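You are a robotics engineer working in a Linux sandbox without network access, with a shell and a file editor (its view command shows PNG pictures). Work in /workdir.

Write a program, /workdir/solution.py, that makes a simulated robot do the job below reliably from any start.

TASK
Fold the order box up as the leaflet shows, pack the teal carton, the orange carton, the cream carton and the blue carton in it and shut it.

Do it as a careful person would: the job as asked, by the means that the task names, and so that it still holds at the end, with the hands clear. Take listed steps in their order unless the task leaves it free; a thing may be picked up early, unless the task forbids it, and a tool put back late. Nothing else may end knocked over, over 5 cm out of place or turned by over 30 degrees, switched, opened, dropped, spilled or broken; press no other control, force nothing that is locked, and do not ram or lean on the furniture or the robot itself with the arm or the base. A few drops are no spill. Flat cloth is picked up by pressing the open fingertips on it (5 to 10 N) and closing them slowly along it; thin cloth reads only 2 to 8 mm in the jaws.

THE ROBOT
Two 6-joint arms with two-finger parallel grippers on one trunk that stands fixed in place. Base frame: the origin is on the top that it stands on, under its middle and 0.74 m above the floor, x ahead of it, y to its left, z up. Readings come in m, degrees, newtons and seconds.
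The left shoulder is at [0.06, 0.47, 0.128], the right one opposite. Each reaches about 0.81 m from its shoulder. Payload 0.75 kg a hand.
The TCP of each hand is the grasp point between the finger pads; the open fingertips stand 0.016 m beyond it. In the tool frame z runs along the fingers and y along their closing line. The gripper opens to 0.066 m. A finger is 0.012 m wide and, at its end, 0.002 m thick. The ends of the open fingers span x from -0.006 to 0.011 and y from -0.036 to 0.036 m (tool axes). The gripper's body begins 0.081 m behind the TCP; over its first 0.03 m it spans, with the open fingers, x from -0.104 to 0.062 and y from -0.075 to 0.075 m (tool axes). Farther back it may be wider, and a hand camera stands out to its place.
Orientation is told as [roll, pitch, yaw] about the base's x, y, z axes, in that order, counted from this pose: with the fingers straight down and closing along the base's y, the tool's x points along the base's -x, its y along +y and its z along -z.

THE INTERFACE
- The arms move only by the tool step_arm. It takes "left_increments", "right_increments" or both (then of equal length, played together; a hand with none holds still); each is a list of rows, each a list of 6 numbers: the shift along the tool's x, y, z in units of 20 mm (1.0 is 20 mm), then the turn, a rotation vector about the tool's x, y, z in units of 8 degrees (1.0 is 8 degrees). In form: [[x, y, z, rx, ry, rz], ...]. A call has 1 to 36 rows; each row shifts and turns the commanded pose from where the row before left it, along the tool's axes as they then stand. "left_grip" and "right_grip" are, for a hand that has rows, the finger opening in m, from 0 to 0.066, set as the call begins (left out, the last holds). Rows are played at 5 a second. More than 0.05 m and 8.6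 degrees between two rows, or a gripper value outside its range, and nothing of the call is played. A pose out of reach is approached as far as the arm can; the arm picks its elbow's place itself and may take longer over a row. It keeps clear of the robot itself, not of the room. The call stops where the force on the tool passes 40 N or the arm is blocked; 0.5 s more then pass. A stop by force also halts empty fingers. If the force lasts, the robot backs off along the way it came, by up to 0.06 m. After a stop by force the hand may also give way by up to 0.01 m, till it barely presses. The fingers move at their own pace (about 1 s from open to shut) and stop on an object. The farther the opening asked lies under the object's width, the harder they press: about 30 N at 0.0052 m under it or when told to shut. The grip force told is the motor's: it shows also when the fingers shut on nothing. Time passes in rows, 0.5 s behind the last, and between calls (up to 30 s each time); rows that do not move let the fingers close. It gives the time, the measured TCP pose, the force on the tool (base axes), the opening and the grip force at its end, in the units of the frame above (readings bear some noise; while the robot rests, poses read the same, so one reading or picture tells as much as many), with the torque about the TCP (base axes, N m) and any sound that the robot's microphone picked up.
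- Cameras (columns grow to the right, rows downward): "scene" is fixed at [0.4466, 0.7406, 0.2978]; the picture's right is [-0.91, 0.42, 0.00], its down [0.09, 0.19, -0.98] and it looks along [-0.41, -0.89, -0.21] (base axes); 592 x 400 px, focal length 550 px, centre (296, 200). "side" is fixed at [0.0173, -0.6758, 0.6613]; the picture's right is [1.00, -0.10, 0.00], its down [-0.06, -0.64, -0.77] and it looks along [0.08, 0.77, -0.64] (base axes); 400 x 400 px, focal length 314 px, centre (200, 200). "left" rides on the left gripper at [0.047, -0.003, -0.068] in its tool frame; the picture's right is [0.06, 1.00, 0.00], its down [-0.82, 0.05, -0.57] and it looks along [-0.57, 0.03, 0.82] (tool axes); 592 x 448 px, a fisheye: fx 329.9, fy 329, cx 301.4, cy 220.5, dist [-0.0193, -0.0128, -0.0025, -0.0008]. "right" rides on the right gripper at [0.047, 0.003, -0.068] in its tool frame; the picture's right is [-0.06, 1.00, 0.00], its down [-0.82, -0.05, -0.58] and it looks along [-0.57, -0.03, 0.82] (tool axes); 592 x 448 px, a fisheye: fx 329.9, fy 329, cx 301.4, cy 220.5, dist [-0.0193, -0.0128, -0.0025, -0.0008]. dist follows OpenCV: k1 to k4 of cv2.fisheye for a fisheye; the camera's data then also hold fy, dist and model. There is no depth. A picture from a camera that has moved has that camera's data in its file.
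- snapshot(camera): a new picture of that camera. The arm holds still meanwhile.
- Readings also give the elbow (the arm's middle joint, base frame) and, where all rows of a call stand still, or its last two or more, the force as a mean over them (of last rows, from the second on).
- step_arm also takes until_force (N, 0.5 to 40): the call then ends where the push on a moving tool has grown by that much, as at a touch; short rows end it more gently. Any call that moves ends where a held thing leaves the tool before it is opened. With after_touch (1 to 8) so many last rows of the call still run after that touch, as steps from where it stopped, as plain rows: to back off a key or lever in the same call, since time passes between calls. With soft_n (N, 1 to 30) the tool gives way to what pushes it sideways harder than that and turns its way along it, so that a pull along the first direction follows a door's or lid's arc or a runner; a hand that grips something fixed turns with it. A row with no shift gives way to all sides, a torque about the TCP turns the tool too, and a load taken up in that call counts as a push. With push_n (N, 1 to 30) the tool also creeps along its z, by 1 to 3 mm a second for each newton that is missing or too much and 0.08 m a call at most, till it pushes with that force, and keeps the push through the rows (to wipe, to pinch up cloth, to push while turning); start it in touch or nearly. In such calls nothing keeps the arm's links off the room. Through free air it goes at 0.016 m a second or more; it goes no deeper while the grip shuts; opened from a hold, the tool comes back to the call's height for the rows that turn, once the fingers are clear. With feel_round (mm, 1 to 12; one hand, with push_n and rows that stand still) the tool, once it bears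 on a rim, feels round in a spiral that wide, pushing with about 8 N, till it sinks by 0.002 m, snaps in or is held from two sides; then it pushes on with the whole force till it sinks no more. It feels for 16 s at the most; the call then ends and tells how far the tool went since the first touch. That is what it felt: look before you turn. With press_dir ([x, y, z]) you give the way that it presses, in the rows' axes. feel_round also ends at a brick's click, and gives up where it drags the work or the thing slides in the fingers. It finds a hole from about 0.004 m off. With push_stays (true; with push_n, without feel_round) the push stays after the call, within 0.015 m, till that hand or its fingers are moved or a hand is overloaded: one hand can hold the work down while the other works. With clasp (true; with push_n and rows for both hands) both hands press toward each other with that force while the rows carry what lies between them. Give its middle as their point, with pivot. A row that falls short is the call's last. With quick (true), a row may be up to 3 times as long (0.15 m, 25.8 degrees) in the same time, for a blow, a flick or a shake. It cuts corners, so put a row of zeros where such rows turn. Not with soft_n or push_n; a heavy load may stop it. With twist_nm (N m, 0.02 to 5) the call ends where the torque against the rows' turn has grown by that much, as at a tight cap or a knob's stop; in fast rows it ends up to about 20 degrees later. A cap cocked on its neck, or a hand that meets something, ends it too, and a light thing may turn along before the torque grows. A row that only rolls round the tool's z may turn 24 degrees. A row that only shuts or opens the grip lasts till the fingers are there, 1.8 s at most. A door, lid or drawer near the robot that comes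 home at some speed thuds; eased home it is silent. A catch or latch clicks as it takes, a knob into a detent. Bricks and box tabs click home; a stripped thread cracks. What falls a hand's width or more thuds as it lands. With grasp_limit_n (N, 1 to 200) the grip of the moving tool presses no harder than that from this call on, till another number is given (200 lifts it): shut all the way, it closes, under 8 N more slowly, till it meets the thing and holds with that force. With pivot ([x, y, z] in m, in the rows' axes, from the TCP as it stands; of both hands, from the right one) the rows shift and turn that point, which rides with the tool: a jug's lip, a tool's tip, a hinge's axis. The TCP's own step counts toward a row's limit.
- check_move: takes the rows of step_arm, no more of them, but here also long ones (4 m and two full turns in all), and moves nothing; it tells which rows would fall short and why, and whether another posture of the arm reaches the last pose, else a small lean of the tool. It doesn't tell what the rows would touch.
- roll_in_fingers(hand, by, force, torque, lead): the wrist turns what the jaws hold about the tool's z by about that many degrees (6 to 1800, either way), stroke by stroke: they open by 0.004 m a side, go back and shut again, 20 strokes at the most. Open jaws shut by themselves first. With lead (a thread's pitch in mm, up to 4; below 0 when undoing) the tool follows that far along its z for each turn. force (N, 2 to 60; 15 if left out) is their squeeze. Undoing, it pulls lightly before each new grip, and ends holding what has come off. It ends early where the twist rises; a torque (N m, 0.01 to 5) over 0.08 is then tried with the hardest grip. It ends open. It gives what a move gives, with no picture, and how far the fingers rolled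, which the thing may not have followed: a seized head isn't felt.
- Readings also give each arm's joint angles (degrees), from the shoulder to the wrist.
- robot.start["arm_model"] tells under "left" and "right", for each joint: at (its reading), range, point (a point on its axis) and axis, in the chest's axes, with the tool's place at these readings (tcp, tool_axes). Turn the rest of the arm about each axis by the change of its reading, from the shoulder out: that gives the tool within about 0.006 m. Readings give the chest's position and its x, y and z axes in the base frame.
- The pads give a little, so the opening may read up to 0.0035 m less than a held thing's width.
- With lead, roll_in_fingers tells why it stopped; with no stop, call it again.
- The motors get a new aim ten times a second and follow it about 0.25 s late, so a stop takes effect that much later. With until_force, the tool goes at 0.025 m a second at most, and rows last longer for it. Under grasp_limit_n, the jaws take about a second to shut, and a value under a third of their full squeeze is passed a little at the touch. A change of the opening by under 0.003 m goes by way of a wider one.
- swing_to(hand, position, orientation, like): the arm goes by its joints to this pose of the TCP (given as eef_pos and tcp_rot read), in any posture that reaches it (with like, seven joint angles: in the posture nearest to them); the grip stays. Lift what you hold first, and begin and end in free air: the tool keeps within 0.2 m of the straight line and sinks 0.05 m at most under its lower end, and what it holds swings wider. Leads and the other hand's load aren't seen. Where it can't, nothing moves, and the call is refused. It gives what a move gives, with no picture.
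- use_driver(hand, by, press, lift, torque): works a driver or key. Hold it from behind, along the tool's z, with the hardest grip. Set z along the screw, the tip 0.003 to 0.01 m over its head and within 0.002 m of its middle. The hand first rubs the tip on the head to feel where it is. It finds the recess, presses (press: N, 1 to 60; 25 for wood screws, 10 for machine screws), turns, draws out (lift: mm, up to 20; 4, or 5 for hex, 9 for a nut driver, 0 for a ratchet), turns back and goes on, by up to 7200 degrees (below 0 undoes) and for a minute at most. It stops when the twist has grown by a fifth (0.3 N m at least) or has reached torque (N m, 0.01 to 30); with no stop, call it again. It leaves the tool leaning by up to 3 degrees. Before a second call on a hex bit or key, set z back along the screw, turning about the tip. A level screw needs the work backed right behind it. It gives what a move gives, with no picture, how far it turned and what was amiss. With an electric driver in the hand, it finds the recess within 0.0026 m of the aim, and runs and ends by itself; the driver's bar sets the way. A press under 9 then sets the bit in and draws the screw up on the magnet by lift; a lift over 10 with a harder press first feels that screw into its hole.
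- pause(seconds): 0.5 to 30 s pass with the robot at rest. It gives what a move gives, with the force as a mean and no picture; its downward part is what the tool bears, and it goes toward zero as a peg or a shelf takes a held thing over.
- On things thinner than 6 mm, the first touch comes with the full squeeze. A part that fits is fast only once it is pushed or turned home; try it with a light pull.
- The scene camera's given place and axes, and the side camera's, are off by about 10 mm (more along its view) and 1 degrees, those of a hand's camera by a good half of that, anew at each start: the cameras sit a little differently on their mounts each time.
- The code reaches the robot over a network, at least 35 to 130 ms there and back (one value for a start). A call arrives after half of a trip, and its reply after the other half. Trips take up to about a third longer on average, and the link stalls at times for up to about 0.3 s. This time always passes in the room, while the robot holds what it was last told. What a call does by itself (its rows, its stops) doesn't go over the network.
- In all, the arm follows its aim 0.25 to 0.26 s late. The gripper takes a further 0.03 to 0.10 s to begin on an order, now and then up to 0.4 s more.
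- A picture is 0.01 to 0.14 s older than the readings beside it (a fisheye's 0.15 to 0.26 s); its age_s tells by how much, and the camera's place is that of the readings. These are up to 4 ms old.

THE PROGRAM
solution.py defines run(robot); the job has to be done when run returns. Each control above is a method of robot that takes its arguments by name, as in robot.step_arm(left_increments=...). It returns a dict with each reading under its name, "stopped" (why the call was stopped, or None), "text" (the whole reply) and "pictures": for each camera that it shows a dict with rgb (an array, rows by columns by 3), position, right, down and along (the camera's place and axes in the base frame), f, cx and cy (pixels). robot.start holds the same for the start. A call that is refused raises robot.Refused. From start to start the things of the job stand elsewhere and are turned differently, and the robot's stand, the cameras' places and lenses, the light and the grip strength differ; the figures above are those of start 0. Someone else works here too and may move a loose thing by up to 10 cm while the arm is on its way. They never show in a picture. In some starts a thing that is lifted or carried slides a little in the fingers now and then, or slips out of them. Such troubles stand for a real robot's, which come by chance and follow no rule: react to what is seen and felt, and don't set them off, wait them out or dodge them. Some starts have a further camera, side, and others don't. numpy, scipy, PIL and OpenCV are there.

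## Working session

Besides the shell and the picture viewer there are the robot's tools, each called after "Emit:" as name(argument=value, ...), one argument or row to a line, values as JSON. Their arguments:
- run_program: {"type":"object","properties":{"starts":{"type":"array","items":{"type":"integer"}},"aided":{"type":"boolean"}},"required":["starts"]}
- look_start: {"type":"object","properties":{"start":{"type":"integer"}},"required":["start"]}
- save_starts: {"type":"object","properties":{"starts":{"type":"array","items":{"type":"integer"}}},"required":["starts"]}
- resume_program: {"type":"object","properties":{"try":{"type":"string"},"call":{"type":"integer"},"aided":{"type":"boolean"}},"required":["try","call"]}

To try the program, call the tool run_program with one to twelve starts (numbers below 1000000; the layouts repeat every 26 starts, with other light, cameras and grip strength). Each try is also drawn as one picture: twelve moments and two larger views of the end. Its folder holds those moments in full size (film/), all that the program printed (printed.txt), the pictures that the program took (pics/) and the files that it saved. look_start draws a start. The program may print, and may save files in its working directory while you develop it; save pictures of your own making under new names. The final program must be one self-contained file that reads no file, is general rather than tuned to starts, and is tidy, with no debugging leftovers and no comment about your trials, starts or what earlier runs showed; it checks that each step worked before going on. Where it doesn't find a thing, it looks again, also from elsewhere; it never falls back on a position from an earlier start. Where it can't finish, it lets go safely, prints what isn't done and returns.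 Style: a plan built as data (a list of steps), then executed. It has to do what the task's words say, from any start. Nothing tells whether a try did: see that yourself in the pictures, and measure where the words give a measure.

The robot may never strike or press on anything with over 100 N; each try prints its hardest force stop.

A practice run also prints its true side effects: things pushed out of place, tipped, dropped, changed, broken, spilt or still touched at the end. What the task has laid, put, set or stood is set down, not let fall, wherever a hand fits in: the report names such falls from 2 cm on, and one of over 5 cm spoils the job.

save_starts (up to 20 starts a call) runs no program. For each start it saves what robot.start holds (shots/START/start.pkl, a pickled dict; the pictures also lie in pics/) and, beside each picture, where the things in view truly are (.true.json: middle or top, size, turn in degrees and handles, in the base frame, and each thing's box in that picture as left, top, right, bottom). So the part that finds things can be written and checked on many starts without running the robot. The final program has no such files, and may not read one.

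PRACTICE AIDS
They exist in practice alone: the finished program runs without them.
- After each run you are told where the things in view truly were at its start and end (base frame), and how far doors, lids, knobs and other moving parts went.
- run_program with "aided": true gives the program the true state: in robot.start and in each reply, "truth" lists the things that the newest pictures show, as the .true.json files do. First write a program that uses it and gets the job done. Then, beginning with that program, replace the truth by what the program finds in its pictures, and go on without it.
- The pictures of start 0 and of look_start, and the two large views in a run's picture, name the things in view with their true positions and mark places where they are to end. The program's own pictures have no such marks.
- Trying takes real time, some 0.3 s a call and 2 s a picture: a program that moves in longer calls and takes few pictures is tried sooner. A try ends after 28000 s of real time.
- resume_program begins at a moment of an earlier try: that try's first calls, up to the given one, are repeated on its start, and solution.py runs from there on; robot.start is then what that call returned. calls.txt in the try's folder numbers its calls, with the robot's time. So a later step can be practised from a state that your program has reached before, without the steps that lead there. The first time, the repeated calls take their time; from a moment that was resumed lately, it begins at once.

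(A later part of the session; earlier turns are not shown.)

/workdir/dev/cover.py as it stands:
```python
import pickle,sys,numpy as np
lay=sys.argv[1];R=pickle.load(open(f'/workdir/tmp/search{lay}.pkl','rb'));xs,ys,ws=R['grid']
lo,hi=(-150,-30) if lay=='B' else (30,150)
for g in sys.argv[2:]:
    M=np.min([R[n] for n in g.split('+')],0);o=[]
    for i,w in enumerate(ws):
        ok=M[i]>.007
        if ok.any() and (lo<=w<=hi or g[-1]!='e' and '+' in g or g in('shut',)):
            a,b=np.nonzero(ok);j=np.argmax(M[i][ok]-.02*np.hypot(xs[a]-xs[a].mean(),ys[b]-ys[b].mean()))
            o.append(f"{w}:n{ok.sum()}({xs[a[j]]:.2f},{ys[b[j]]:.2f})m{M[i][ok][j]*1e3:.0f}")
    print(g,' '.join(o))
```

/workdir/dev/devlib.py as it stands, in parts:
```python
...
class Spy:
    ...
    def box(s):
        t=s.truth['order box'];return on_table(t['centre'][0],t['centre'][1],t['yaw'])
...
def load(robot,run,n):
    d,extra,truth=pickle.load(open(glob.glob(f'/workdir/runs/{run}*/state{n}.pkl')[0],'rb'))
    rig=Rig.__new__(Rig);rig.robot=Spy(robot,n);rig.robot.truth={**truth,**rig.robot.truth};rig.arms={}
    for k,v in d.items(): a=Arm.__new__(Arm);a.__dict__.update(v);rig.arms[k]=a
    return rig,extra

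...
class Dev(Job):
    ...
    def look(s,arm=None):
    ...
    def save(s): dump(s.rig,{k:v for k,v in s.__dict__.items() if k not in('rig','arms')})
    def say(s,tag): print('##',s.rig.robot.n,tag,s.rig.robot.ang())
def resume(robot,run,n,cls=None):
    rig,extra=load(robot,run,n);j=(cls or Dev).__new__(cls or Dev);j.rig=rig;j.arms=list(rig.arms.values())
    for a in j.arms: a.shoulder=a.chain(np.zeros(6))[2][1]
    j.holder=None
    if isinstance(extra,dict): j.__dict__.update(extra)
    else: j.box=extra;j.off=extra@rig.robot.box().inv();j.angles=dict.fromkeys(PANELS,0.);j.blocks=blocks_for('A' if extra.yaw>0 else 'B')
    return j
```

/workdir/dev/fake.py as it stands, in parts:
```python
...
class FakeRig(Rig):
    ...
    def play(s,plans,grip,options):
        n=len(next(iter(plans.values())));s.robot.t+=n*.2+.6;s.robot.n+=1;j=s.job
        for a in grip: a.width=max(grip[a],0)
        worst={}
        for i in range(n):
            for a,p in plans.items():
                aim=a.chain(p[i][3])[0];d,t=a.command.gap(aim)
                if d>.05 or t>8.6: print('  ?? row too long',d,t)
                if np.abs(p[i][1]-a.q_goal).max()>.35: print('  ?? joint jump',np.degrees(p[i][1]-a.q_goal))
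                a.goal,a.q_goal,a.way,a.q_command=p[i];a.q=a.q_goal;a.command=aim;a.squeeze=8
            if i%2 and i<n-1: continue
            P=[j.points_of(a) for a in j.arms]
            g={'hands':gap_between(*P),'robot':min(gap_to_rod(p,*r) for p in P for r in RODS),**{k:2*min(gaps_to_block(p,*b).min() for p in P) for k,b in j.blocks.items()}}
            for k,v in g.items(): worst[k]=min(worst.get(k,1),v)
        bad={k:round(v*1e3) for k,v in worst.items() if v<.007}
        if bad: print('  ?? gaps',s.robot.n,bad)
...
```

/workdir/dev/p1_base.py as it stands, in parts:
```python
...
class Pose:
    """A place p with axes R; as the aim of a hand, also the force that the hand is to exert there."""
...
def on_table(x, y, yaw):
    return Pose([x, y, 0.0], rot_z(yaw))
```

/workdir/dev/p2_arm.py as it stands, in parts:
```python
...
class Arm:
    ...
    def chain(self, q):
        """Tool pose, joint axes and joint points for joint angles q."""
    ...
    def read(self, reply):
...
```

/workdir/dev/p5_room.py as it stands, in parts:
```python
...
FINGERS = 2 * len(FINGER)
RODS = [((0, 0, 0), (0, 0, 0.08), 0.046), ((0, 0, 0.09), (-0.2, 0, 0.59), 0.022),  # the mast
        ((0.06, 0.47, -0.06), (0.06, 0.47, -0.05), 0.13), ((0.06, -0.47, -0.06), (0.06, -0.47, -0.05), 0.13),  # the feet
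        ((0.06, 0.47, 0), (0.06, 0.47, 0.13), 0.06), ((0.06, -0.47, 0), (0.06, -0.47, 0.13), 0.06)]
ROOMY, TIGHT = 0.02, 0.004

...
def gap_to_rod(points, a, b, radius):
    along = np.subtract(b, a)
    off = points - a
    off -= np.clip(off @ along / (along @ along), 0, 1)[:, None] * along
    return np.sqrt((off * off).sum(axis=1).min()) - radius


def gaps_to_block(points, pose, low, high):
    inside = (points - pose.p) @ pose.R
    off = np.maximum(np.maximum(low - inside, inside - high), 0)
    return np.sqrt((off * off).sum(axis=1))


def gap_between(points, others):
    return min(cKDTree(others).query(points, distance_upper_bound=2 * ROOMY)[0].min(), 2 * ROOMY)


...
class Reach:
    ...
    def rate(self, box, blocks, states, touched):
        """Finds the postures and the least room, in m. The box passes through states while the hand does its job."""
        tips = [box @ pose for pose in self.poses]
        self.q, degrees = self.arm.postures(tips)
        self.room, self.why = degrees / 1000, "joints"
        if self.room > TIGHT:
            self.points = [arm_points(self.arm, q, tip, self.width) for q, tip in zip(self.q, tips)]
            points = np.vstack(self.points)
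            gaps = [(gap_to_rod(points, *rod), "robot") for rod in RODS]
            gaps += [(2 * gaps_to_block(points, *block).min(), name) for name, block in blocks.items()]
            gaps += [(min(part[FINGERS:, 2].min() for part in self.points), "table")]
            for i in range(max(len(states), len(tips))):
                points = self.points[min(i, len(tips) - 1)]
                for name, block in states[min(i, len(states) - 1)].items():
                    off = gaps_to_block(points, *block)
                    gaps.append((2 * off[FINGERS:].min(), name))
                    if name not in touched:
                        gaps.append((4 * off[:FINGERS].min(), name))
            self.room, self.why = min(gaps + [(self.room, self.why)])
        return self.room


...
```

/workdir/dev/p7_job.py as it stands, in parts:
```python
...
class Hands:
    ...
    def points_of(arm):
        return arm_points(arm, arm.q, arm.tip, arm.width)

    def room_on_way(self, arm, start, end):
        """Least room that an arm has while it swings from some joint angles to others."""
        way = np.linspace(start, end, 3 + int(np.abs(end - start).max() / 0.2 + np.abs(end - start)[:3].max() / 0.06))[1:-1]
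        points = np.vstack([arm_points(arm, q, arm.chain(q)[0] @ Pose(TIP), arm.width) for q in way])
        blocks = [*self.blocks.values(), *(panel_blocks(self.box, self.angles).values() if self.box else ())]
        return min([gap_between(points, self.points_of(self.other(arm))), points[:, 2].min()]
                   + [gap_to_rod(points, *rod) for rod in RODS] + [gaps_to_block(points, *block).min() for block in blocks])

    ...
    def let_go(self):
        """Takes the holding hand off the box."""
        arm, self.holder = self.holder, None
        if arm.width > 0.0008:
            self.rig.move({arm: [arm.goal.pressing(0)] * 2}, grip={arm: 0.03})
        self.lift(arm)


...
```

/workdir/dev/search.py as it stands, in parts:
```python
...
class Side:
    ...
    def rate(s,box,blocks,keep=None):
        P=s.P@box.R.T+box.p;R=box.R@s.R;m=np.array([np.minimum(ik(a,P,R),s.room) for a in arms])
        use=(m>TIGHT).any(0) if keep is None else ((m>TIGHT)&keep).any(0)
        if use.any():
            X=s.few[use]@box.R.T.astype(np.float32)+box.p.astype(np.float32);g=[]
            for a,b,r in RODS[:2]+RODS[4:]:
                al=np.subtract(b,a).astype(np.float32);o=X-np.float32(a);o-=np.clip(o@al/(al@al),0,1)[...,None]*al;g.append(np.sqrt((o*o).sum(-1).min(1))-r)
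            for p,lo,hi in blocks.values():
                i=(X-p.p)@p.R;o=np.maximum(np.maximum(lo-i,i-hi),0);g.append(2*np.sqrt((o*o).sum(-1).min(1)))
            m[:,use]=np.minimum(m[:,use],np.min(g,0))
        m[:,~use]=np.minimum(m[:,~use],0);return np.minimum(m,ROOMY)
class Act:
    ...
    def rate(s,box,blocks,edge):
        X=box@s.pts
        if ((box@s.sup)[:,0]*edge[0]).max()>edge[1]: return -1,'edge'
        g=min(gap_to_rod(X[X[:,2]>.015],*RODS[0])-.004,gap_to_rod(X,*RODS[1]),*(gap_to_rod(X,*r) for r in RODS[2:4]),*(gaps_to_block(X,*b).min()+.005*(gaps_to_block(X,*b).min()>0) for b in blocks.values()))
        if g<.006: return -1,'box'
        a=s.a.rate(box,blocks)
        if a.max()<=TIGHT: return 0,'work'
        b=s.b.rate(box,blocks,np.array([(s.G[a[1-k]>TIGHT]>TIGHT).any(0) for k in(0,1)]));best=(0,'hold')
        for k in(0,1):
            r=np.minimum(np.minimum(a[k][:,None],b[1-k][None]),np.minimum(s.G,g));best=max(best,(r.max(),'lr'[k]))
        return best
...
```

```bash
cd /workdir; python3 - <<'E'
s=open('dev/p5_room.py').read()
a=s.index('RODS = [');b=s.index('ROOMY, TIGHT')
s=s[:a]+'''RODS = [((0, 0, 0), (0, 0, 0.08), 0.046), ((0, 0, 0.09), (-0.2, 0, 0.59), 0.022),  # the mast
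        ((0.06, 0.47, 0), (0.06, 0.47, 0.16), 0.04), ((0.06, -0.47, 0), (0.06, -0.47, 0.16), 0.04)]  # the shoulders
FEET = [(Pose([0.06, 0.4425 * side, 0]), np.array([-0.117, -0.101, -1]), np.array([0.117, 0.101, 0.1])) for side in (1, -1)]
'''+s[b:]
s=s.replace('''def gap_between(''','''def gap_to_robot(points):
    return min([gap_to_rod(points, *rod) for rod in RODS] + [gaps_to_block(points, *foot).min() for foot in FEET])


def gap_between(''')
s=s.replace('''            gaps = [(gap_to_rod(points, *rod), "robot") for rod in RODS]
''','''            as_read = np.vstack([self.arm.chain(q - self.arm.errors[:6])[0] @ Pose(TIP) @ tip.inv() @ part
                                 for q, tip, part in zip(self.q, tips, self.points)])
            gaps = [(gap_to_rod(points, *RODS[0]), "mast"), (gap_to_rod(points, *RODS[1]), "mast"), (gap_to_robot(as_read), "robot")]
''')
open('dev/p5_room.py','w').write(s)
s=open('dev/p7_job.py').read()
s=s.replace("+ [gap_to_rod(points, *rod) for rod in RODS] +","+ [gap_to_robot(points)] +")
open('dev/p7_job.py','w').write(s)
s=open('dev/fake.py').read()
s=s.replace("min(gap_to_rod(p,*r) for p in P for r in RODS)","min(gap_to_robot(p) for p in P)")
open('dev/fake.py','w').write(s)
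s=open('dev/search.py').read()
s=s.replace("RODS[:2]+RODS[4:]:","RODS:")
s=s.replace('''            m[:,use]=np.minimum(m[:,use],np.min(g,0))''','''            for p,lo,hi in FEET:
                i=X-p.p;o=np.maximum(np.maximum(lo-i,i-hi),0);g.append(np.sqrt((o*o).sum(-1).min(1))-.003)
            m[:,use]=np.minimum(m[:,use],np.min(g,0))''')
s=s.replace("*(gap_to_rod(X,*r) for r in RODS[2:4]),","*(gaps_to_block(X,*f).min()+.01*(gaps_to_block(X,*f).min()>0) for f in FEET),")
open('dev/search.py','w').write(s)
E
cp tmp/searchA.pkl tmp/searchA_old.pkl; cp tmp/searchB.pkl tmp/searchB_old.pkl
export OMP_NUM_THREADS=1 OPENBLAS_NUM_THREADS=1
(python3 dev/search.py B > tmp/sB.txt 2>&1 &) ; (python3 dev/search.py A > tmp/sA.txt 2>&1 &); sleep 240; cat tmp/sB.txt tmp/sA.txt | cut -c1-400
```

```text
B ls 20 613 ok 207 yaws [(-165, 1), (-150, 1), (-135, 5), (-120, 11), (-105, 13), (-90, 21), (-75, 16), (-60, 19), (-45, 11), (-30, 4), (-15, 5), (0, 6), (30, 1), (45, 5), (60, 8), (75, 18), (90, 22), (105, 23), (120, 9), (135, 7), (165, 1)] 61s
B rs 20 552 ok 191 yaws [(-60, 13), (-45, 14), (-30, 5), (-15, 1), (45, 18), (60, 23), (75, 37), (90, 47), (105, 22), (120, 4), (135, 7)] 67s
B rfe 8 353 ok 371 yaws [(-180, 4), (-165, 4), (-150, 1), (-135, 4), (-120, 9), (-105, 12), (-90, 9), (-60, 19), (-45, 16), (-30, 6), (-15, 9), (0, 1), (45, 18), (60, 23), (75, 45), (90, 74), (105, 60), (120, 30), (135, 18), (165, 9)] 76s
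B rbe 8 344 ok 317 yaws [(-180, 14), (-165, 3), (-150, 1), (-135, 4), (-120, 11), (-105, 16), (-90, 38), (-75, 20), (-60, 28), (-45, 16), (-30, 8), (-15, 9), (0, 17), (15, 10), (30, 6), (45, 3), (60, 5), (75, 32), (90, 20), (105, 4), (135, 16), (150, 16), (165, 20)] 82s
B lbe 8 333 ok 356 yaws [(-180, 12), (-165, 4), (-150, 1), (-135, 6), (-120, 14), (-105, 17), (-90, 20), (-75, 5), (-60, 8), (-45, 11), (-30, 6), (-15, 5), (15, 11), (30, 6), (45, 7), (60, 11), (75, 28), (90, 43), (105, 45), (120, 40), (135, 21), (150, 16), (165, 19)] 87s
B lfe 8 318 ok 470 yaws [(-180, 14), (-165, 4), (-150, 1), (-120, 2), (-105, 1), (-90, 18), (-75, 15), (-60, 5), (-15, 1), (15, 11), (30, 6), (45, 19), (60, 30), (75, 57), (90, 83), (105, 82), (120, 56), (135, 34), (150, 16), (165, 15)] 97s
B bend 6 417 ok 129 yaws [(-180, 10), (-120, 11), (-105, 3), (0, 4), (15, 4), (30, 2), (45, 9), (60, 8), (90, 5), (105, 13), (120, 16), (135, 16), (150, 12), (165, 16)] 102s
B roll 2 271 ok 468 yaws [(-180, 20), (-135, 3), (-120, 20), (-105, 23), (-90, 14), (-30, 9), (-15, 25), (0, 35), (15, 34), (30, 18), (45, 19), (60, 15), (75, 13), (90, 38), (105, 52), (120, 45), (135, 32), (150, 24), (165, 29)] 110s
B lw 20 672 ok 356 yaws [(-180, 13), (-165, 17), (-150, 19), (-135, 25), (-120, 30), (-105, 33), (-90, 41), (-75, 16), (-60, 7), (-45, 2), (60, 3), (75, 7), (90, 10), (105, 22), (120, 38), (135, 32), (150, 25), (165, 16)] 121s
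B rw 20 636 ok 234 yaws [(-180, 2), (-165, 5), (-150, 25), (-135, 29), (-120, 33), (-105, 13), (-90, 12), (-75, 3), (30, 19), (45, 16), (60, 15), (105, 18), (120, 24), (135, 15), (150, 1), (165, 4)] 130s
B flap 20 567 ok 307 yaws [(-180, 43), (-165, 18), (-150, 7), (-135, 32), (-120, 7), (-60, 4), (-45, 9), (-30, 20), (-15, 35), (0, 35), (15, 11), (30, 6), (45, 30), (60, 13), (135, 1), (150, 12), (165, 24)] 139s
B lid 28 224 ok 1151 yaws [(-180, 29), (-165, 45), (-150, 52), (-135, 54), (-120, 46), (-105, 57), (-90, 76), (-75, 58), (-60, 48), (-45, 41), (-30, 48), (-15, 71), (0, 82), (15, 48), (30, 30), (45, 48), (60, 61), (75, 81), (90, 100), (105, 44), (120, 13), (135, 11), (150, 6), (165, 2)] 162s
B shut 30 6 ok 0 yaws [] 178s
A ls 20 613 ok 75 yaws [(-135, 10), (-120, 15), (-105, 8), (-90, 6), (-75, 1), (-60, 2), (75, 2), (90, 14), (105, 13), (120, 4)] 59s
A rs 20 552 ok 104 yaws [(-135, 8), (-120, 15), (-105, 15), (-90, 20), (-75, 4), (-60, 14), (45, 3), (60, 10), (75, 8), (90, 6), (105, 1)] 63s
A rfe 8 353 ok 146 yaws [(-120, 9), (-105, 15), (-90, 23), (-75, 2), (-60, 1), (45, 3), (60, 23), (75, 28), (90, 30), (105, 8), (120, 4)] 67s
A rbe 8 344 ok 176 yaws [(-135, 7), (-120, 10), (-105, 24), (-90, 30), (-75, 27), (-60, 22), (45, 2), (60, 18), (75, 17), (90, 18), (105, 1)] 71s
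A lbe 8 333 ok 215 yaws [(-135, 14), (-120, 41), (-105, 37), (-90, 39), (-75, 30), (-60, 17), (75, 2), (90, 17), (105, 15), (120, 3)] 75s
A lfe 8 318 ok 188 yaws [(-135, 12), (-120, 27), (-105, 23), (-90, 31), (-75, 17), (-60, 11), (60, 4), (75, 17), (90, 28), (105, 11), (120, 7)] 81s
A bend 6 417 ok 62 yaws [(-75, 4), (-60, 15), (45, 3), (60, 14), (75, 14), (90, 8), (120, 4)] 84s
A roll 2 271 ok 187 yaws [(-180, 2), (-90, 11), (-75, 35), (-60, 31), (-45, 2), (45, 6), (60, 21), (75, 30), (90, 34), (105, 8), (120, 4), (135, 3)] 88s
A lw 20 672 ok 85 yaws [(-180, 3), (-135, 1), (-120, 2), (-75, 16), (-60, 32), (-45, 18), (-30, 5), (45, 3), (60, 3), (165, 2)] 93s
A rw 20 636 ok 61 yaws [(-135, 2), (-120, 3), (-105, 12), (-90, 11), (-75, 5), (-60, 13), (-45, 12), (-30, 1), (-15, 2)] 97s
A flap 20 567 ok 43 yaws [(-165, 2), (-150, 3), (-135, 3), (-60, 8), (-45, 18), (-30, 3), (0, 2), (120, 3), (135, 1)] 101s
A lid 28 224 ok 561 yaws [(-180, 10), (-165, 4), (-150, 12), (-135, 29), (-120, 53), (-105, 67), (-90, 103), (-75, 71), (-60, 63), (-45, 35), (-30, 19), (-15, 8), (75, 11), (90, 35), (105, 22), (120, 13), (135, 3), (150, 2), (165, 1)] 113s
A shut 30 6 ok 0 yaws [] 120s
```

```bash
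cd /workdir; python3 dev/cover.py B ls rs ls+rs rfe+rbe+lbe+lfe rfe+rbe lbe+lfe bend+roll rfe+rbe+lbe+lfe+bend+roll lw+rw+flap+lid lw+rw flap shut | cut -c1-700; echo; python3 dev/cover.py A ls rs ls+rs rfe+rbe+lbe+lfe bend+roll lw rw flap lw+rw+flap+lid shut | cut -c1-700
```

```text
ls -150:n4(0.22,0.16)m14 -135:n6(0.18,0.14)m20 -120:n15(0.14,0.12)m16 -105:n15(0.14,0.10)m18 -90:n24(0.10,0.04)m19 -75:n22(0.08,0.06)m20 -60:n27(0.10,0.08)m20 -45:n13(0.16,0.12)m20 -30:n5(0.22,0.12)m16
rs -60:n14(0.14,0.10)m16 -45:n19(0.18,0.14)m14 -30:n7(0.22,0.18)m16
ls+rs -165:n1(0.24,0.16)m8 -60:n11(0.14,0.08)m16 -45:n10(0.18,0.14)m14 -30:n4(0.22,0.16)m15 45:n6(0.24,0.06)m12 60:n11(0.24,0.08)m13 75:n20(0.24,0.08)m19 90:n27(0.24,0.08)m19 105:n17(0.24,0.08)m19 120:n8(0.20,0.12)m9 135:n6(0.18,0.14)m12 150:n1(0.06,0.14)m8 165:n1(0.24,0.18)m9
rfe+rbe+lbe+lfe -150:n4(0.22,0.16)m14 -120:n2(0.14,0.12)m11 -90:n1(0.16,0.00)m13 -60:n2(0.16,0.10)m12
rfe+rbe -150:n4(0.22,0.16)m14 -135:n4(0.18,0.14)m20 -120:n10(0.14,0.14)m20 -105:n12(0.06,0.20)m18 -90:n7(0.00,0.20)m14 -75:n1(0.14,0.02)m10 -60:n23(0.14,0.08)m19 -45:n18(0.16,0.12)m16 -30:n6(0.22,0.08)m14
lbe+lfe -150:n4(0.22,0.16)m14 -120:n4(0.16,0.10)m11 -105:n3(0.14,0.00)m11 -90:n16(0.14,0.08)m16 -75:n1(0.14,0.06)m7 -60:n2(0.16,0.10)m12
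bend+roll -180:n12(0.30,0.18)m20 -120:n13(0.12,0.14)m19 -105:n7(0.06,0.16)m12 0:n6(0.26,0.06)m15 15:n5(0.30,0.02)m17 30:n3(0.26,0.04)m15 45:n10(0.20,0.06)m19 60:n10(0.18,0.04)m20 90:n9(0.18,0.12)m15 105:n18(0.16,0.16)m15 120:n25(0.20,0.14)m20 135:n18(0.18,0.18)m20 150:n12(0.24,0.20)m20 165:n19(0.30,0.20)m19
rfe+rbe+lbe+lfe+bend+roll -180:n6(0.30,0.18)m14 -120:n2(0.14,0.12)m11 30:n1(0.26,0.06)m8 135:n2(0.22,0.14)m10 165:n7(0.28,0.18)m12
lw+rw+flap+lid -135:n20(0.10,0.18)m17 -120:n11(0.06,0.16)m13 60:n1(0.34,0.00)m8 135:n2(0.32,0.14)m10
lw+rw -150:n6(0.16,0.20)m17 -135:n21(0.12,0.18)m17 -120:n30(0.10,0.18)m17 -105:n18(0.04,0.16)m17 -90:n13(0.14,0.04)m17 -75:n3(0.14,0.02)m14 30:n1(0.22,0.02)m8 60:n5(0.34,-0.04)m11 75:n1(0.34,0.08)m8 105:n12(0.32,0.12)m17 120:n30(0.28,0.18)m17 135:n20(0.30,0.22)m17 150:n1(0.32,0.24)m11
flap -150:n11(0.06,0.22)m15 -135:n37(0.10,0.18)m19 -120:n11(0.08,0.14)m16 -60:n4(0.12,0.08)m17 -45:n11(0.14,0.06)m20 -30:n23(0.20,0.04)m19
shut -180:n22(0.26,0.02)m9 -165:n17(0.22,0.02)m9 -150:n16(0.20,0.06)m9 -135:n11(0.18,0.06)m9 -120:n6(0.04,0.20)m9 -60:n14(0.14,0.18)m9 -45:n62(0.18,0.12)m9 -30:n61(0.22,0.08)m9 -15:n36(0.22,0.04)m9 0:n35(0.32,0.06)m9 15:n27(0.32,0.06)m9 75:n33(0.30,0.08)m9 90:n82(0.22,0.18)m9 105:n39(0.16,0.20)m9 120:n4(0.06,0.22)m9 135:n6(0.26,0.00)m9 150:n7(0.24,0.04)m9 165:n20(0.26,0.02)m9

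ls 60:n1(0.12,-0.12)m9 75:n3(0.14,-0.08)m15 90:n14(0.18,-0.08)m20 105:n15(0.18,-0.10)m20 120:n5(0.20,-0.10)m20
rs 45:n3(0.18,-0.18)m11 60:n14(0.14,-0.14)m14 75:n11(0.18,-0.10)m19 90:n9(0.20,-0.12)m18 105:n1(0.20,-0.14)m14
ls+rs -135:n8(0.16,-0.12)m12 -120:n8(0.16,-0.10)m12 -105:n1(0.20,-0.08)m12 -90:n3(0.22,-0.12)m17 -75:n3(0.20,-0.14)m11 -60:n3(0.20,-0.14)m12 90:n3(0.22,-0.12)m17 105:n1(0.20,-0.14)m14
rfe+rbe+lbe+lfe 75:n1(0.16,-0.08)m8 90:n8(0.22,-0.08)m12
bend+roll -75:n7(0.12,-0.14)m13 -60:n17(0.18,-0.10)m16 45:n3(0.18,-0.18)m20 60:n20(0.18,-0.18)m19 75:n20(0.20,-0.14)m19 90:n16(0.18,-0.12)m16 120:n6(0.20,-0.06)m14
lw 45:n5(0.16,-0.22)m12 60:n5(0.20,-0.18)m18 75:n2(0.18,-0.10)m9 90:n7(0.20,-0.08)m9 105:n5(0.18,-0.02)m8 150:n2(0.18,-0.04)m9
rw 30:n2(0.16,-0.22)m9 45:n1(0.18,-0.22)m9
flap 120:n7(0.20,-0.08)m13 135:n1(0.18,-0.04)m13
lw+rw+flap+lid -60:n5(0.02,-0.18)m12 -45:n6(0.10,-0.18)m17
shut -150:n13(0.16,-0.10)m9 -135:n18(0.16,-0.12)m9 -120:n14(0.16,-0.20)m9 -105:n11(0.18,-0.20)m9 -90:n9(0.20,-0.20)m9 -75:n10(-0.02,-0.18)m9 -60:n11(0.04,-0.20)m9 -45:n5(0.16,-0.08)m9 -30:n5(0.16,-0.08)m9 -15:n2(0.16,-0.06)m9 0:n4(0.18,-0.06)m9 15:n1(0.18,-0.06)m9 75:n4(0.18,-0.22)m9 90:n15(0.20,-0.20)m9
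```

```bash
cd /workdir; cat > solution.py <<'E'
import sys; sys.path.insert(0,'/workdir/dev')
import devlib; from devlib import *
def script(j):
    j.blocks['leaflet'][0].p[0]=.49
    def do(f,*a,**k):
        try: getattr(j,f)(*a,**k);j.say(f'{f} {a if a and isinstance(a[0],str) else ""}');j.save()
        except Trouble as e:
            j.say(f'FAILED {f} {e}');j.save()
            if 'no room' not in str(e): raise
    do('slide',on_table(.145,.09,-80))
    do('fold_panel','left side',132,8);do('draw',on_table(.155,.10,-56));do('fold_panel','right side',132,8)
    for n in('right front','right back'): do('fold_ear',n+' ear')
    do('draw',on_table(.145,.08,-90))
    for n in('left back','left front'): do('fold_ear',n+' ear')
    do('draw',on_table(.12,.14,-120))
    do('bend_front');do('roll_front')
    do('draw',on_table(.10,.17,-133))
    for n in('left wing','right wing'): do('fold_panel',n,160,6)
    do('fold_panel','flap',160,6,squeeze=10,lifting=8)
    do('raise_lid')
    do('draw',on_table(.15,.13,-90),on_table(.19,.10,-40));do('shut')
def run(robot):
    j=resume(robot,'034_start24',88)
    j.holder=j.arms[1];j.let_go();j.look(j.arms[0])
    script(j)
if __name__=='__main__':
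    from fake import Dry
    script(Dry(24))
E
python3 solution.py 2>&1 | cut -c1-220
```

```text
   use r 22 mast c3 [ 50 -30   3] z[-0.3  0.  -1. ] x[-0. -1. -0.] || l 23 joints c0 [  0 220   3] z[ 0.  0. -1.] x[-1.  0.  0.] gap 40
## 11 slide  t=19 cpu=2
   use l 4 robot c7 [-117    0    5] z[ 0.1  0.  -1. ] x[-0.  1. -0.] || r 8 robot c5 [13  0  3] z[-0.4  0.2 -0.9] x[-0.8  0.4  0.5] gap 15
  ?? joint jump [  4.12  -0.87   3.74 -14.79  -2.18  21.93]
## 32 fold_panel ('left side', 132, 8) t=64 cpu=4
   use l 25 joints c0 [-99   0  28] z[ 0.1  0.  -1. ] x[0. 1. 0.] || r 25 joints c0 [504  38 200] z[ 0.  0. -1.] x[-0.2 -1.   0. ] gap 40
## 37 draw  t=73 cpu=4
   use r 20 joints c0 [117   0   5] z[-0.1  0.  -1. ] x[ 0. -1. -0.] || l 12 joints c5 [-13   0   3] z[ 0.5  0.  -0.9] x[0.9 0.  0.5] gap 19
## 58 fold_panel ('right side', 132, 8) t=118 cpu=10
   use r 25 joints c4 [  99 -104   34] z[-0.1 -0.3 -1. ] x[-0.   1.  -0.3] || l 25 joints c4 [  0 170   3] z[ 0.  0. -1.] x[-1.  0.  0.] gap 40
## 67 fold_ear ('right front ear',) t=142 cpu=12
   use l 25 joints c0 [ 99 104  34] z[-0.1  0.  -1. ] x[0. 1. 0.] || r 14 joints c3 [-50   0   3] z[ 0.   0.5 -0.9] x[ 1. -0. -0.] gap 40
## 76 fold_ear ('right back ear',) t=165 cpu=13
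   use l 25 joints c0 [-99   0  28] z[ 0.1  0.  -1. ] x[0. 1. 0.] || r 25 joints c0 [ 478 -184  200] z[ 0.  0. -1.] x[-0.6 -0.8  0. ] gap 40
## 83 draw  t=178 cpu=14
   use l 25 joints c4 [-99 104  34] z[ 0.1  0.3 -1. ] x[ 0.  -1.  -0.3] || r 19 joints c10 [  0 170   3] z[-0.6 -0.3 -0.7] x[ 0.5 -0.9 -0. ] gap 15
## 92 fold_ear ('left back ear',) t=202 cpu=16
   use l 25 joints c0 [ -99 -104   34] z[ 0.1  0.  -1. ] x[0. 1. 0.] || r 25 joints c7 [  0 170   3] z[-0.4  0.2 -0.9] x[-0.5 -0.9 -0. ] gap 32
## 102 fold_ear ('left front ear',) t=227 cpu=18
   use l 22 joints c0 [-99   0  28] z[ 0.1  0.  -1. ] x[0. 1. 0.] || r 25 joints c0 [479 125 200] z[ 0.  0. -1.] x[-0. -1.  0.] gap 40
## 107 draw  t=236 cpu=18
   use l 25 joints c7 [   0 -145    5] z[ 0.   0.1 -1. ] x[-1. -0. -0.] || r 14 joints c6 [ 0 30  3] z[-0.  -0.7 -0.7] x[-1.  0. -0.] gap 29
## 130 bend_front  t=284 cpu=20
   use l 24 mast c0 [   0 -182   57] z[ 0.   0.3 -0.9] x[-1. -0. -0.] || r 20 joints c7 [  0 100   3] z[-0.3  0.  -1. ] x[-0. -1. -0.] gap 27
## 146 roll_front  t=309 cpu=21
   use l 25 joints c0 [  0 -68  25] z[ 0.  0. -1.] x[-1.  0. -0.] || r 25 joints c0 [392 400 200] z[ 0.  0. -1.] x[ 0.5 -0.9  0. ] gap 40
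## 151 draw  t=316 cpu=21
   use l 25 joints c0 [-105  190    5] z[ 0.1  0.  -1. ] x[-0. -1. -0.] || r 17 joints c8 [ 18 190   3] z[-0.7  0.  -0.7] x[-0. -1. -0.] gap 25
## 171 fold_panel ('left wing', 160, 6) t=357 cpu=25
   use r 14 joints c4 [105 190   5] z[-0.1  0.  -1. ] x[ 0. -1. -0.] || l 17 left wing c8 [-18 190   3] z[ 0.7  0.  -0.7] x[-0.  1. -0.] gap 25
## 191 fold_panel ('right wing', 160, 6) t=398 cpu=28
   use r 20 joints c0 [  0 265   5] z[ 0.  -0.1 -1. ] x[ 1.  0. -0.] || l 20 mast c8 [  0 143   3] z[ 0.   0.7 -0.7] x[-1.  0. -0.] gap 25
## 214 fold_panel ('flap', 160, 6) t=443 cpu=32
   use r 18 joints c5 [  0 254  21] z[-0.5 -0.1 -0.9] x[-0.9  0.   0.5] || l 25 joints c1 [0 0 3] z[ 0.3  0.  -1. ] x[1.  0.  0.3] gap 32
## 224 raise_lid  t=467 cpu=33
   use l 23 mast c0 [  0 -68  25] z[ 0.  0. -1.] x[-1.  0. -0.] || r 25 joints c0 [301 513 200] z[ 0.  0. -1.] x[ 0.7 -0.7  0. ] gap 40
## 230 draw  t=483 cpu=33
   use l 25 joints c2 [  0 263  54] z[ 0.3 -0.8 -0.5] x[-0.2  0.5 -0.9] || r 8 flap c6 [ 70 -68  25] z[-0.7  0.  -0.7] x[-0.7 -0.   0.7] gap 23
## 250 shut  t=522 cpu=35
```

```bash
cd /workdir; cat > dev/smap.py <<'E'
import pickle,sys,numpy as np
lay=sys.argv[1];R=pickle.load(open(f'/workdir/tmp/search{lay}.pkl','rb'));xs,ys,ws=R['grid']
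M=np.min([R[n] for n in sys.argv[2].split('+')],0);W=[int(w) for w in sys.argv[3:]]
print('     '+' | '.join(f'{w:<{3*len(ys)}}' for w in W));print('     '+' | '.join(''.join(f'{y*100:3.0f}' for y in ys) for w in W))
for a,x in enumerate(xs):
    rows=[M[list(ws).index(w)][a] for w in W]
    if max(r.max() for r in rows)>0: print(f'{x*100:3.0f}  '+' | '.join(''.join(f'{m*1e3:3.0f}' if m>0 else '  .' if m==0 else '   ' for m in r) for r in rows))
E
python3 dev/smap.py B ls -105 -90 -75 -60
```

```text
     -105                                             | -90                                              | -75                                              | -60                                             
      -6 -4 -2  0  2  4  6  8 10 12 14 16 18 20 22 24 |  -6 -4 -2  0  2  4  6  8 10 12 14 16 18 20 22 24 |  -6 -4 -2  0  2  4  6  8 10 12 14 16 18 20 22 24 |  -6 -4 -2  0  2  4  6  8 10 12 14 16 18 20 22 24
  0                                                   |               .  1  8  .  .  .  .  .  .          |                                                  |                                                 
  2                      7  .  .  .  .  .             |               .  9  9  .  .  .  .  .  .          |                  8 19 18 12  .  .  .             |                                                 
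  4                      .  .  .  .  .  .             |               . 15 15  .  .  .  .  .  .          |                  8 19 15  .  .  .  .             |                    17 19 19                     
  6                      9  9  .  .  .  .             |              11 19 15  .  .  .  .  .  .          |                 12 19 19  .  .  .  .             |                    16 20 20 10                  
  8                     13 13  .  .  .  .             |              11 19 16  .  .  .  .  .  .          |                  9 20 19  .  .  .  .             |                    16 20 20  9                  
 10                     13 13 12  .  .  .             |              11 19 19  .  .  .  .  .  .          |                  9 20 19  .  .  .  .             |                    16 20 20  9  .               
 12                  10 15 15 15  .  .  .             |              11 19 19  .  .  .  .  .  .          |                  9 20 19  .  .  .  .             |                    13 20 20  9  .  .            
 14                  10 17 17 18  6  .  .             |              11 19 19  .  .  .  .  .  .          |                  9 20 19  .  .  .  .  .          |                     9 20 20  9  .  .            
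 16                                                   |              11 13 13 10  4  .  .  .  .          |                                                  |                    10 14 14  9  .  .            
```

```bash
cd /workdir; sed -i 's/on_table(.145,.09,-80))/on_table(.135,.06,-82))/' solution.py; python3 solution.py 2>&1 | cut -c1-220 | head -8
```

```text
   use l 21 joints c0 [  0 -30   3] z[ 0.  0. -1.] x[ 0.9 -0.5  0. ] || r 20 joints c3 [ 50 200   3] z[-0.2  0.1 -1. ] x[-0.5 -0.9 -0. ] gap 40
## 11 slide  t=19 cpu=2
   use l 17 joints c5 [-117    0    5] z[ 0.1  0.  -1. ] x[-0.  1. -0.] || r 20 table c8 [13  0  3] z[-0.6 -0.3 -0.7] x[-0.5  0.9 -0. ] gap 23
  ?? joint jump [  3.71  -1.02   4.13 -18.02  -2.64  23.99]
  ?? joint jump [  4.52   0.22   3.72 -20.57   1.16  27.44]
## 32 fold_panel ('left side', 132, 8) t=66 cpu=6
   use l 25 joints c0 [-99   0  28] z[ 0.1  0.  -1. ] x[0. 1. 0.] || r 25 joints c0 [474  70 200] z[ 0.  0. -1.] x[-0.1 -1.   0. ] gap 40
## 37 draw  t=74 cpu=6
```

Emit:
resume_program(
  try="034_start24",
  call=88,
  aided=true,
)

```text
start 24: the program crashed; ended at 145 s after 19 calls; force stops 1, the hardest at 48 N; side effects: order is still touched; picture: runs/037_start24/film.png
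truly, at the start (base frame, m): order box middle [0.165, 0.116, 0.002], turned -100.0 degrees; teal carton middle [0.073, -0.147, 0.014], turned -93.0 degrees; order box inside top [0.167, 0.116, 0.003], turned -100.0 degrees; orange carton middle [0.064, -0.226, 0.013], turned -99.0 degrees; cream carton middle [0.165, -0.157, 0.013], turned -99.0 degrees; blue carton middle [0.156, -0.237, 0.014], turned -93.0 degrees; order box left back ear middle [0.28, 0.218, 0.002], turned to 0.0 degrees (shut 90.0, open 0.0); order box left lid wing middle [0.37, 0.191, 0.002], turned to 0.0 degrees (shut 90.0, open 0.0); order box left side middle [0.186, 0.235, 0.002], turned to 0.0 degrees (shut 90.0, open 0.0); order box left front ear middle [0.09, 0.252, 0.002], turned to -0.0 degrees (shut 90.0, open 0.0); order box lid middle [0.348, 0.084, 0.002], turned to 0.0 degrees (shut 90.0, open 0.0); order box back wall middle [0.259, 0.099, 0.002], turned to -0.0 degrees (shut 90.0, open 0.0)
truly, at the end (base frame, m): order box middle [0.147, 0.075, 0.002], turned -84.0 degrees; teal carton middle [0.073, -0.147, 0.014], turned -93.0 degrees; order box inside top [0.149, 0.075, 0.003], turned -84.0 degrees; orange carton middle [0.064, -0.226, 0.013], turned -99.0 degrees; cream carton middle [0.165, -0.157, 0.013], turned -99.0 degrees; blue carton middle [0.156, -0.237, 0.014], turned -93.0 degrees; order box left side middle [0.135, 0.194, 0.007], turned to 12.8 degrees (shut 90.0, open 0.0); order box left front ear middle [0.038, 0.184, 0.007], turned to 0.0 degrees (shut 90.0, open 0.0); order box right side middle [0.16, -0.045, 0.002], turned to 0.3 degrees (shut 90.0, open 0.0); order box back wall middle [0.242, 0.085, 0.002], turned to 0.0 degrees (shut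 90.0, open 0.0); order box front wall middle [0.052, 0.065, 0.002], turned to 0.1 degrees (shut 90.0, open 0.0); order box left back ear middle [0.229, 0.204, 0.007], turned to 0.2 degrees (shut 90.0, open 0.0); order box wall top middle [0.025, 0.062, 0.002], turned to -0.0 degrees (shut 90.0, open 0.0); order box right back ear middle [0.254, -0.035, 0.002], turned to 0.3 degrees (shut 90.0, open 0.0); order box right front ear middle [0.063, -0.055, 0.002], turned to 0.0 degrees (shut 90.0, open 0.0); order box inner wall middle [-0.002, 0.059, 0.002], turned to -0.0 degrees (shut 90.0, open 0.0)
truly, parts that move: order box left back ear turns from 90 (shut) to 0 (open) degrees: 0 at the start, 0 to 0.2 on the way, 0.2 at the end; order box left lid wing turns from 90 (shut) to 0 (open) degrees: 0 at the start, 0 to 0.4 on the way, 0.4 at the end; order box left side turns from 90 (shut) to 0 (open) degrees: 0 at the start, 0 to 12.8 on the way, 12.8 at the end; order box left front ear turns from 90 (shut) to 0 (open) degrees: -0 at the start, -0 to -0 on the way, 0 at the end; order box lid turns from 90 (shut) to 0 (open) degrees: 0 at the start, 0 to 0 on the way, -0 at the end; order box back wall turns from 90 (shut) to 0 (open) degrees: -0 at the start, -0 to 0.1 on the way, 0 at the end; order box right side turns from 90 (shut) to 0 (open) degrees: 0.2 at the start, 0.2 to 0.3 on the way, 0.3 at the end; order box front wall turns from 90 (shut) to 0 (open) degrees: 0 at the start, 0 to 0.1 on the way, 0.1 at the end
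move was cut short: stopped in row 10 (left hand): the force on the tool passed its limit at 48 N (the readings are from after the stop); the commanded pose is now the measured one box [0.147, 0.075, 0.002] -84.0 t0 ls=13
STATE 107
Traceback (most recent call last):
  File "solution.py", line 25, in run
    script(j)
    ~~~~~~^^^
  File "solution.py", line 11, in script
    do('fold_panel','left side',132,8);do('draw',on_table(.155,.10,-56));do('fold_panel','right side',132,8)
    ~~^^^^^^^^^^^^^^^^^^^^^^^^^^^^^^^^
  File "solution.py", line 6, in do
    try: getattr(j,f)(*a,**k);j.say(f'{f} {a if a and isinstance(a[0],str) else ""}');j.save()
         ~~~~~~~~~~~~^^^^^^^^
  File "/workdir/dev/p7_job.py", line 221, in fold_panel
    self.carry_over(work, length, top)
    ~~~~~~~~~~~~~~~^^^^^^^^^^^^^^^^^^^
  File "/workdir/dev/p7_job.py", line 203, in carry_over
    table = self.land(work.arm, [self.scooping(work, -length - 0.012, 0.035), self.scooping(work, -length - 0.005, 0.0015)],
  File "/workdir/dev/p7_job.py", line 91, in land
    self.move({arm: path[:-1] + [end.shifted(UP * z) for z in (0.016, 0.008, 0.004, 0.001)] + [end.shifted(UP * -0.002).pressing(1)]},
    ~~~~~~~~~^^^^^^^^^^^^^^^^^^^^^^^^^^^^^^^^^^^^^^^^^^^^^^^^^^^^^^^^^^^^^^^^^^^^^^^^^^^^^^^^^^^^^^^^^^^^^^^^^^^^^^^^^^^^^^^^^^^^^^^^^
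  File "/workdir/dev/p7_job.py", line 15, in move
    self.rig.move({arm: [self.box @ pose for pose in path] for arm, path in paths.items()}, **options)
    ~~~~~~~~~~~~~^^^^^^^^^^^^^^^^^^^^^^^^^^^^^^^^^^^^^^^^^^^^^^^^^^^^^^^^^^^^^^^^^^^^^^^^^^^^^^^^^^^^^
  File "/workdir/dev/p2_arm.py", line 187, in move
    self.play({arm: plan[first:first + 36] for arm, plan in plans.items()}, grip or {}, options)
    ~~~~~~~~~^^^^^^^^^^^^^^^^^^^^^^^^^^^^^^^^^^^^^^^^^^^^^^^^^^^^^^^^^^^^^^^^^^^^^^^^^^^^^^^^^^^
  File "/workdir/dev/p2_arm.py", line 205, in play
    raise Trouble(f"a move was cut short: {reply['stopped'] or 'out of reach'}")
devlib.Trouble: a move was cut short: stopped in row 10 (left hand): the force on the tool passed its limit at 48 N (the readings are from after the stop); the commanded pose is now the measured one
```

```bash
cd /workdir; head -14 runs/037_start24/printed.txt | cut -c1-330; tail -8 runs/037_start24/calls.txt
```

```text
   use r 20 joints c3 [ 50 -30   3] z[-0.2 -0.1 -1. ] x[ 0.5 -0.9 -0. ] || l 25 joints c0 [  0 220   3] z[ 0.  0. -1.] x[-0.9 -0.5  0. ] gap 30
97 slide l at[ -3 221   3] e[-3.3  1.   0. ] F[ 0  1 11] w0.0 g24.9 | r at[ 50 -24   2] e[ 0.5  5.9 -0.6] F[-1  1 17] w0.0 g25.3 box [0.161, 0.141, 0.002] -85.0 t0 ls=13?
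98 slid l at[ -7 229   3] e[-6.6  8.7 -0.2] F[-12  -2   7] w0.0 g24.8 | r at[ 49 -22   3] e[-0.7  7.7 -0.5] F[-11   5  10] w0.0 g25.7 box [0.147, 0.075, 0.002] -84.0 t0 ls=13?
## 101 slide  box [0.146, 0.074, 0.002] -84.0 t0 ls=13?
STATE 101
   use l 5 joints c2 [-117    0    5] z[ 0.1  0.  -1. ] x[-0.  1. -0.] || r 20 joints c5 [13  0  3] z[-0.5  0.  -0.9] x[-0.9 -0.   0.5] gap 19
  !! 107 ['stopped in row 10 (left hand): the force on the tool passed its limit at 48 N (the readings are from after the stop); the commanded pose is now the measured one']
## 107 FAILED fold_panel a move was cut short: stopped in row 10 (left hand): the force on the tool passed its limit at 48 N (the readings are from after the stop); the commanded pose is now the measured one box [0.147, 0.075, 0.002] -84.0 t0 ls=13
STATE 107
Traceback (most recent call last):
100 133.6 s step_arm
101 133.7 s snapshot
102 137.0 s swing_to
103 139.1 s step_arm
104 140.3 s step_arm
105 142.4 s swing_to
106 142.5 s snapshot
107 145.4 s step_arm
```

View /workdir/runs/037_start24/film.png

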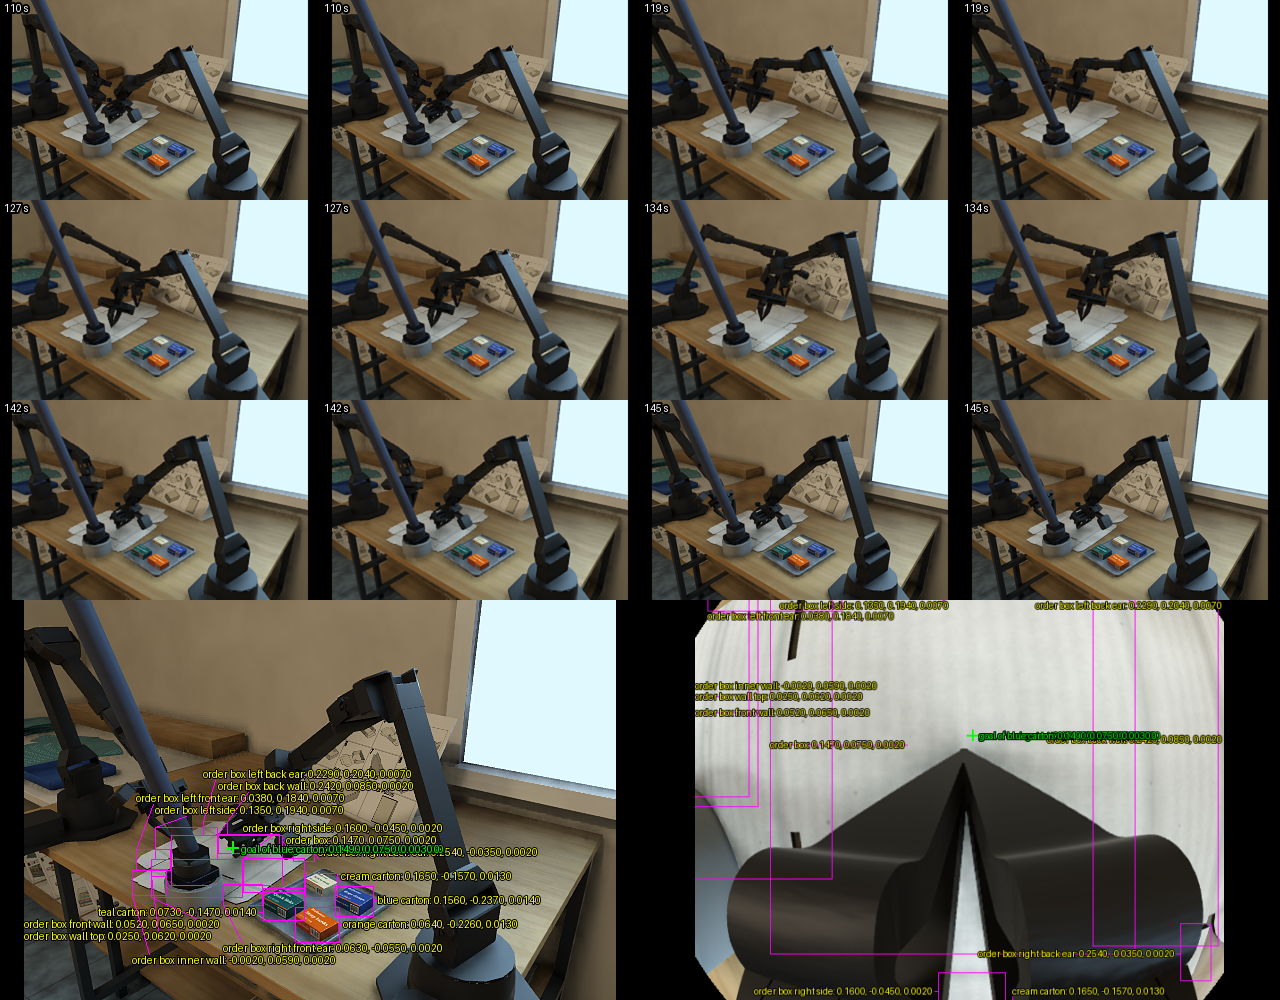

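```bash
cd /workdir; cat > dev/st.py <<'E'
import sys; sys.path.insert(0,'/workdir/dev')
from devlib import *
class R: start={};Refused=Exception
j=resume(R,sys.argv[1],int(sys.argv[2]))
print(j.box.p,j.box.yaw,{k:v for k,v in j.angles.items() if v})
for a in j.arms:
    t=j.box.inv()@a.tip;P=j.points_of(a);_,ax,pt=a.chain(a.q);J=np.vstack([np.cross(ax,a.tip.p-pt).T,ax.T])
    print(a.name,np.degrees(a.q).round(),'tip',t.p*1e3,'z',t.R[:,2],'F',a.force,'w',a.width,'g',a.squeeze,'low',P[:,2].min()*1e3,'robot',gap_to_robot(P)*1e3,'Famp',np.abs(np.linalg.inv(J.T)[:3]).sum(0).round(1))
print('between',gap_between(*[j.points_of(a) for a in j.arms])*1e3)
E
python3 dev/st.py 037 107;python3 dev/st.py 037 101; python3 dev/st.py 035 96; ls runs/033*; 
```

```text
[0.14 0.08 0.  ] -84.42650435378329 {'front': 0.1, 'back': 0.1, 'flap': 0.2, 'right side': 0.3, 'left side': 12.8, 'right back ear': 0.3, 'left back ear': 0.2, 'right wing': 0.4, 'left wing': 0.4}
left [  69.  -16.  157.   47.   10. -146.] tip [-127.6    -1.33   17.17] z [ 0.53 -0.01 -0.85] F [-0.2 -0.8 -1.9] w 0.0545 g 0.0 low 6.229855053426492 robot 12.601799835042254 Famp [ 7.9  9.2  5.5 34.6  7.9 41.4]
right [ 77.  26. 100.  22.  23. 147.] tip [13.96  0.6   5.92] z [-0.51  0.01 -0.86] F [-0.8 -2.7  1.2] w 0.0 g 26.0 low 7.897166998975034 robot 27.693021383763796 Famp [2.8 5.1 6.3 6.8 5.2 9.2]
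between 40.0
[0.14 0.07 0.  ] -84.42650435378329 {'front': 0.1, 'flap': 0.2, 'right side': 0.3, 'left side': 12.8, 'right back ear': 0.3, 'left back ear': 0.2, 'right wing': 0.4, 'left wing': 0.4}
left [51. 29. 78.  3. 74.  0.] tip [  2.58 212.75  61.96] z [-0.01 -0.01 -1.  ] F [-0.5  0.6 -5.9] w 0.0 g 24.8 low 68.86914032657923 robot 213.95469619604705 Famp [2.9 5.8 9.9 0.1 6.1 3.1]
right [78. 21. 91. 14. 57. 36.] tip [ 67.31 -29.52  63.96] z [-0.22 -0.13 -0.97] F [ 0.6 -0.2 -5.3] w 0.0 g 25.5 low 69.58108291472874 robot 58.90164142808982 Famp [2.7 4.9 7.4 1.3 5.3 4.2]
between 38.22807746382432
[0.16 0.14 0.  ] -85.42650435378329 {'back': 0.1, 'flap': 0.3, 'right side': 0.2, 'left side': 12.8, 'right back ear': 0.3, 'left back ear': 0.2, 'left wing': 0.3}
left [ 45. -36. 162.  40.  34.  22.] tip [-131.89   -1.07   47.18] z [ 0.53  0.   -0.85] F [-1.4 -2.   4.7] w 0.0545 g 0.0 low 36.192553098250954 robot 0.0 Famp [12.3 11.5  5.9 10.3 11.1 21. ]
right [ 78.  37.  80.  16.  32. 154.] tip [13.55  0.29  5.9 ] z [-0.51  0.   -0.86] F [ 0.2  3.9 20.1] w 0.0 g 25.8 low 7.883925060318673 robot 52.57508304629266 Famp [2.4 5.3 7.7 4.2 5.7 6.2]
between 40.0
calls.txt
film
film.png
pics
printed.txt
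solution.py
state55.pkl
view33.pkl
view37.pkl
view54.pkl
```

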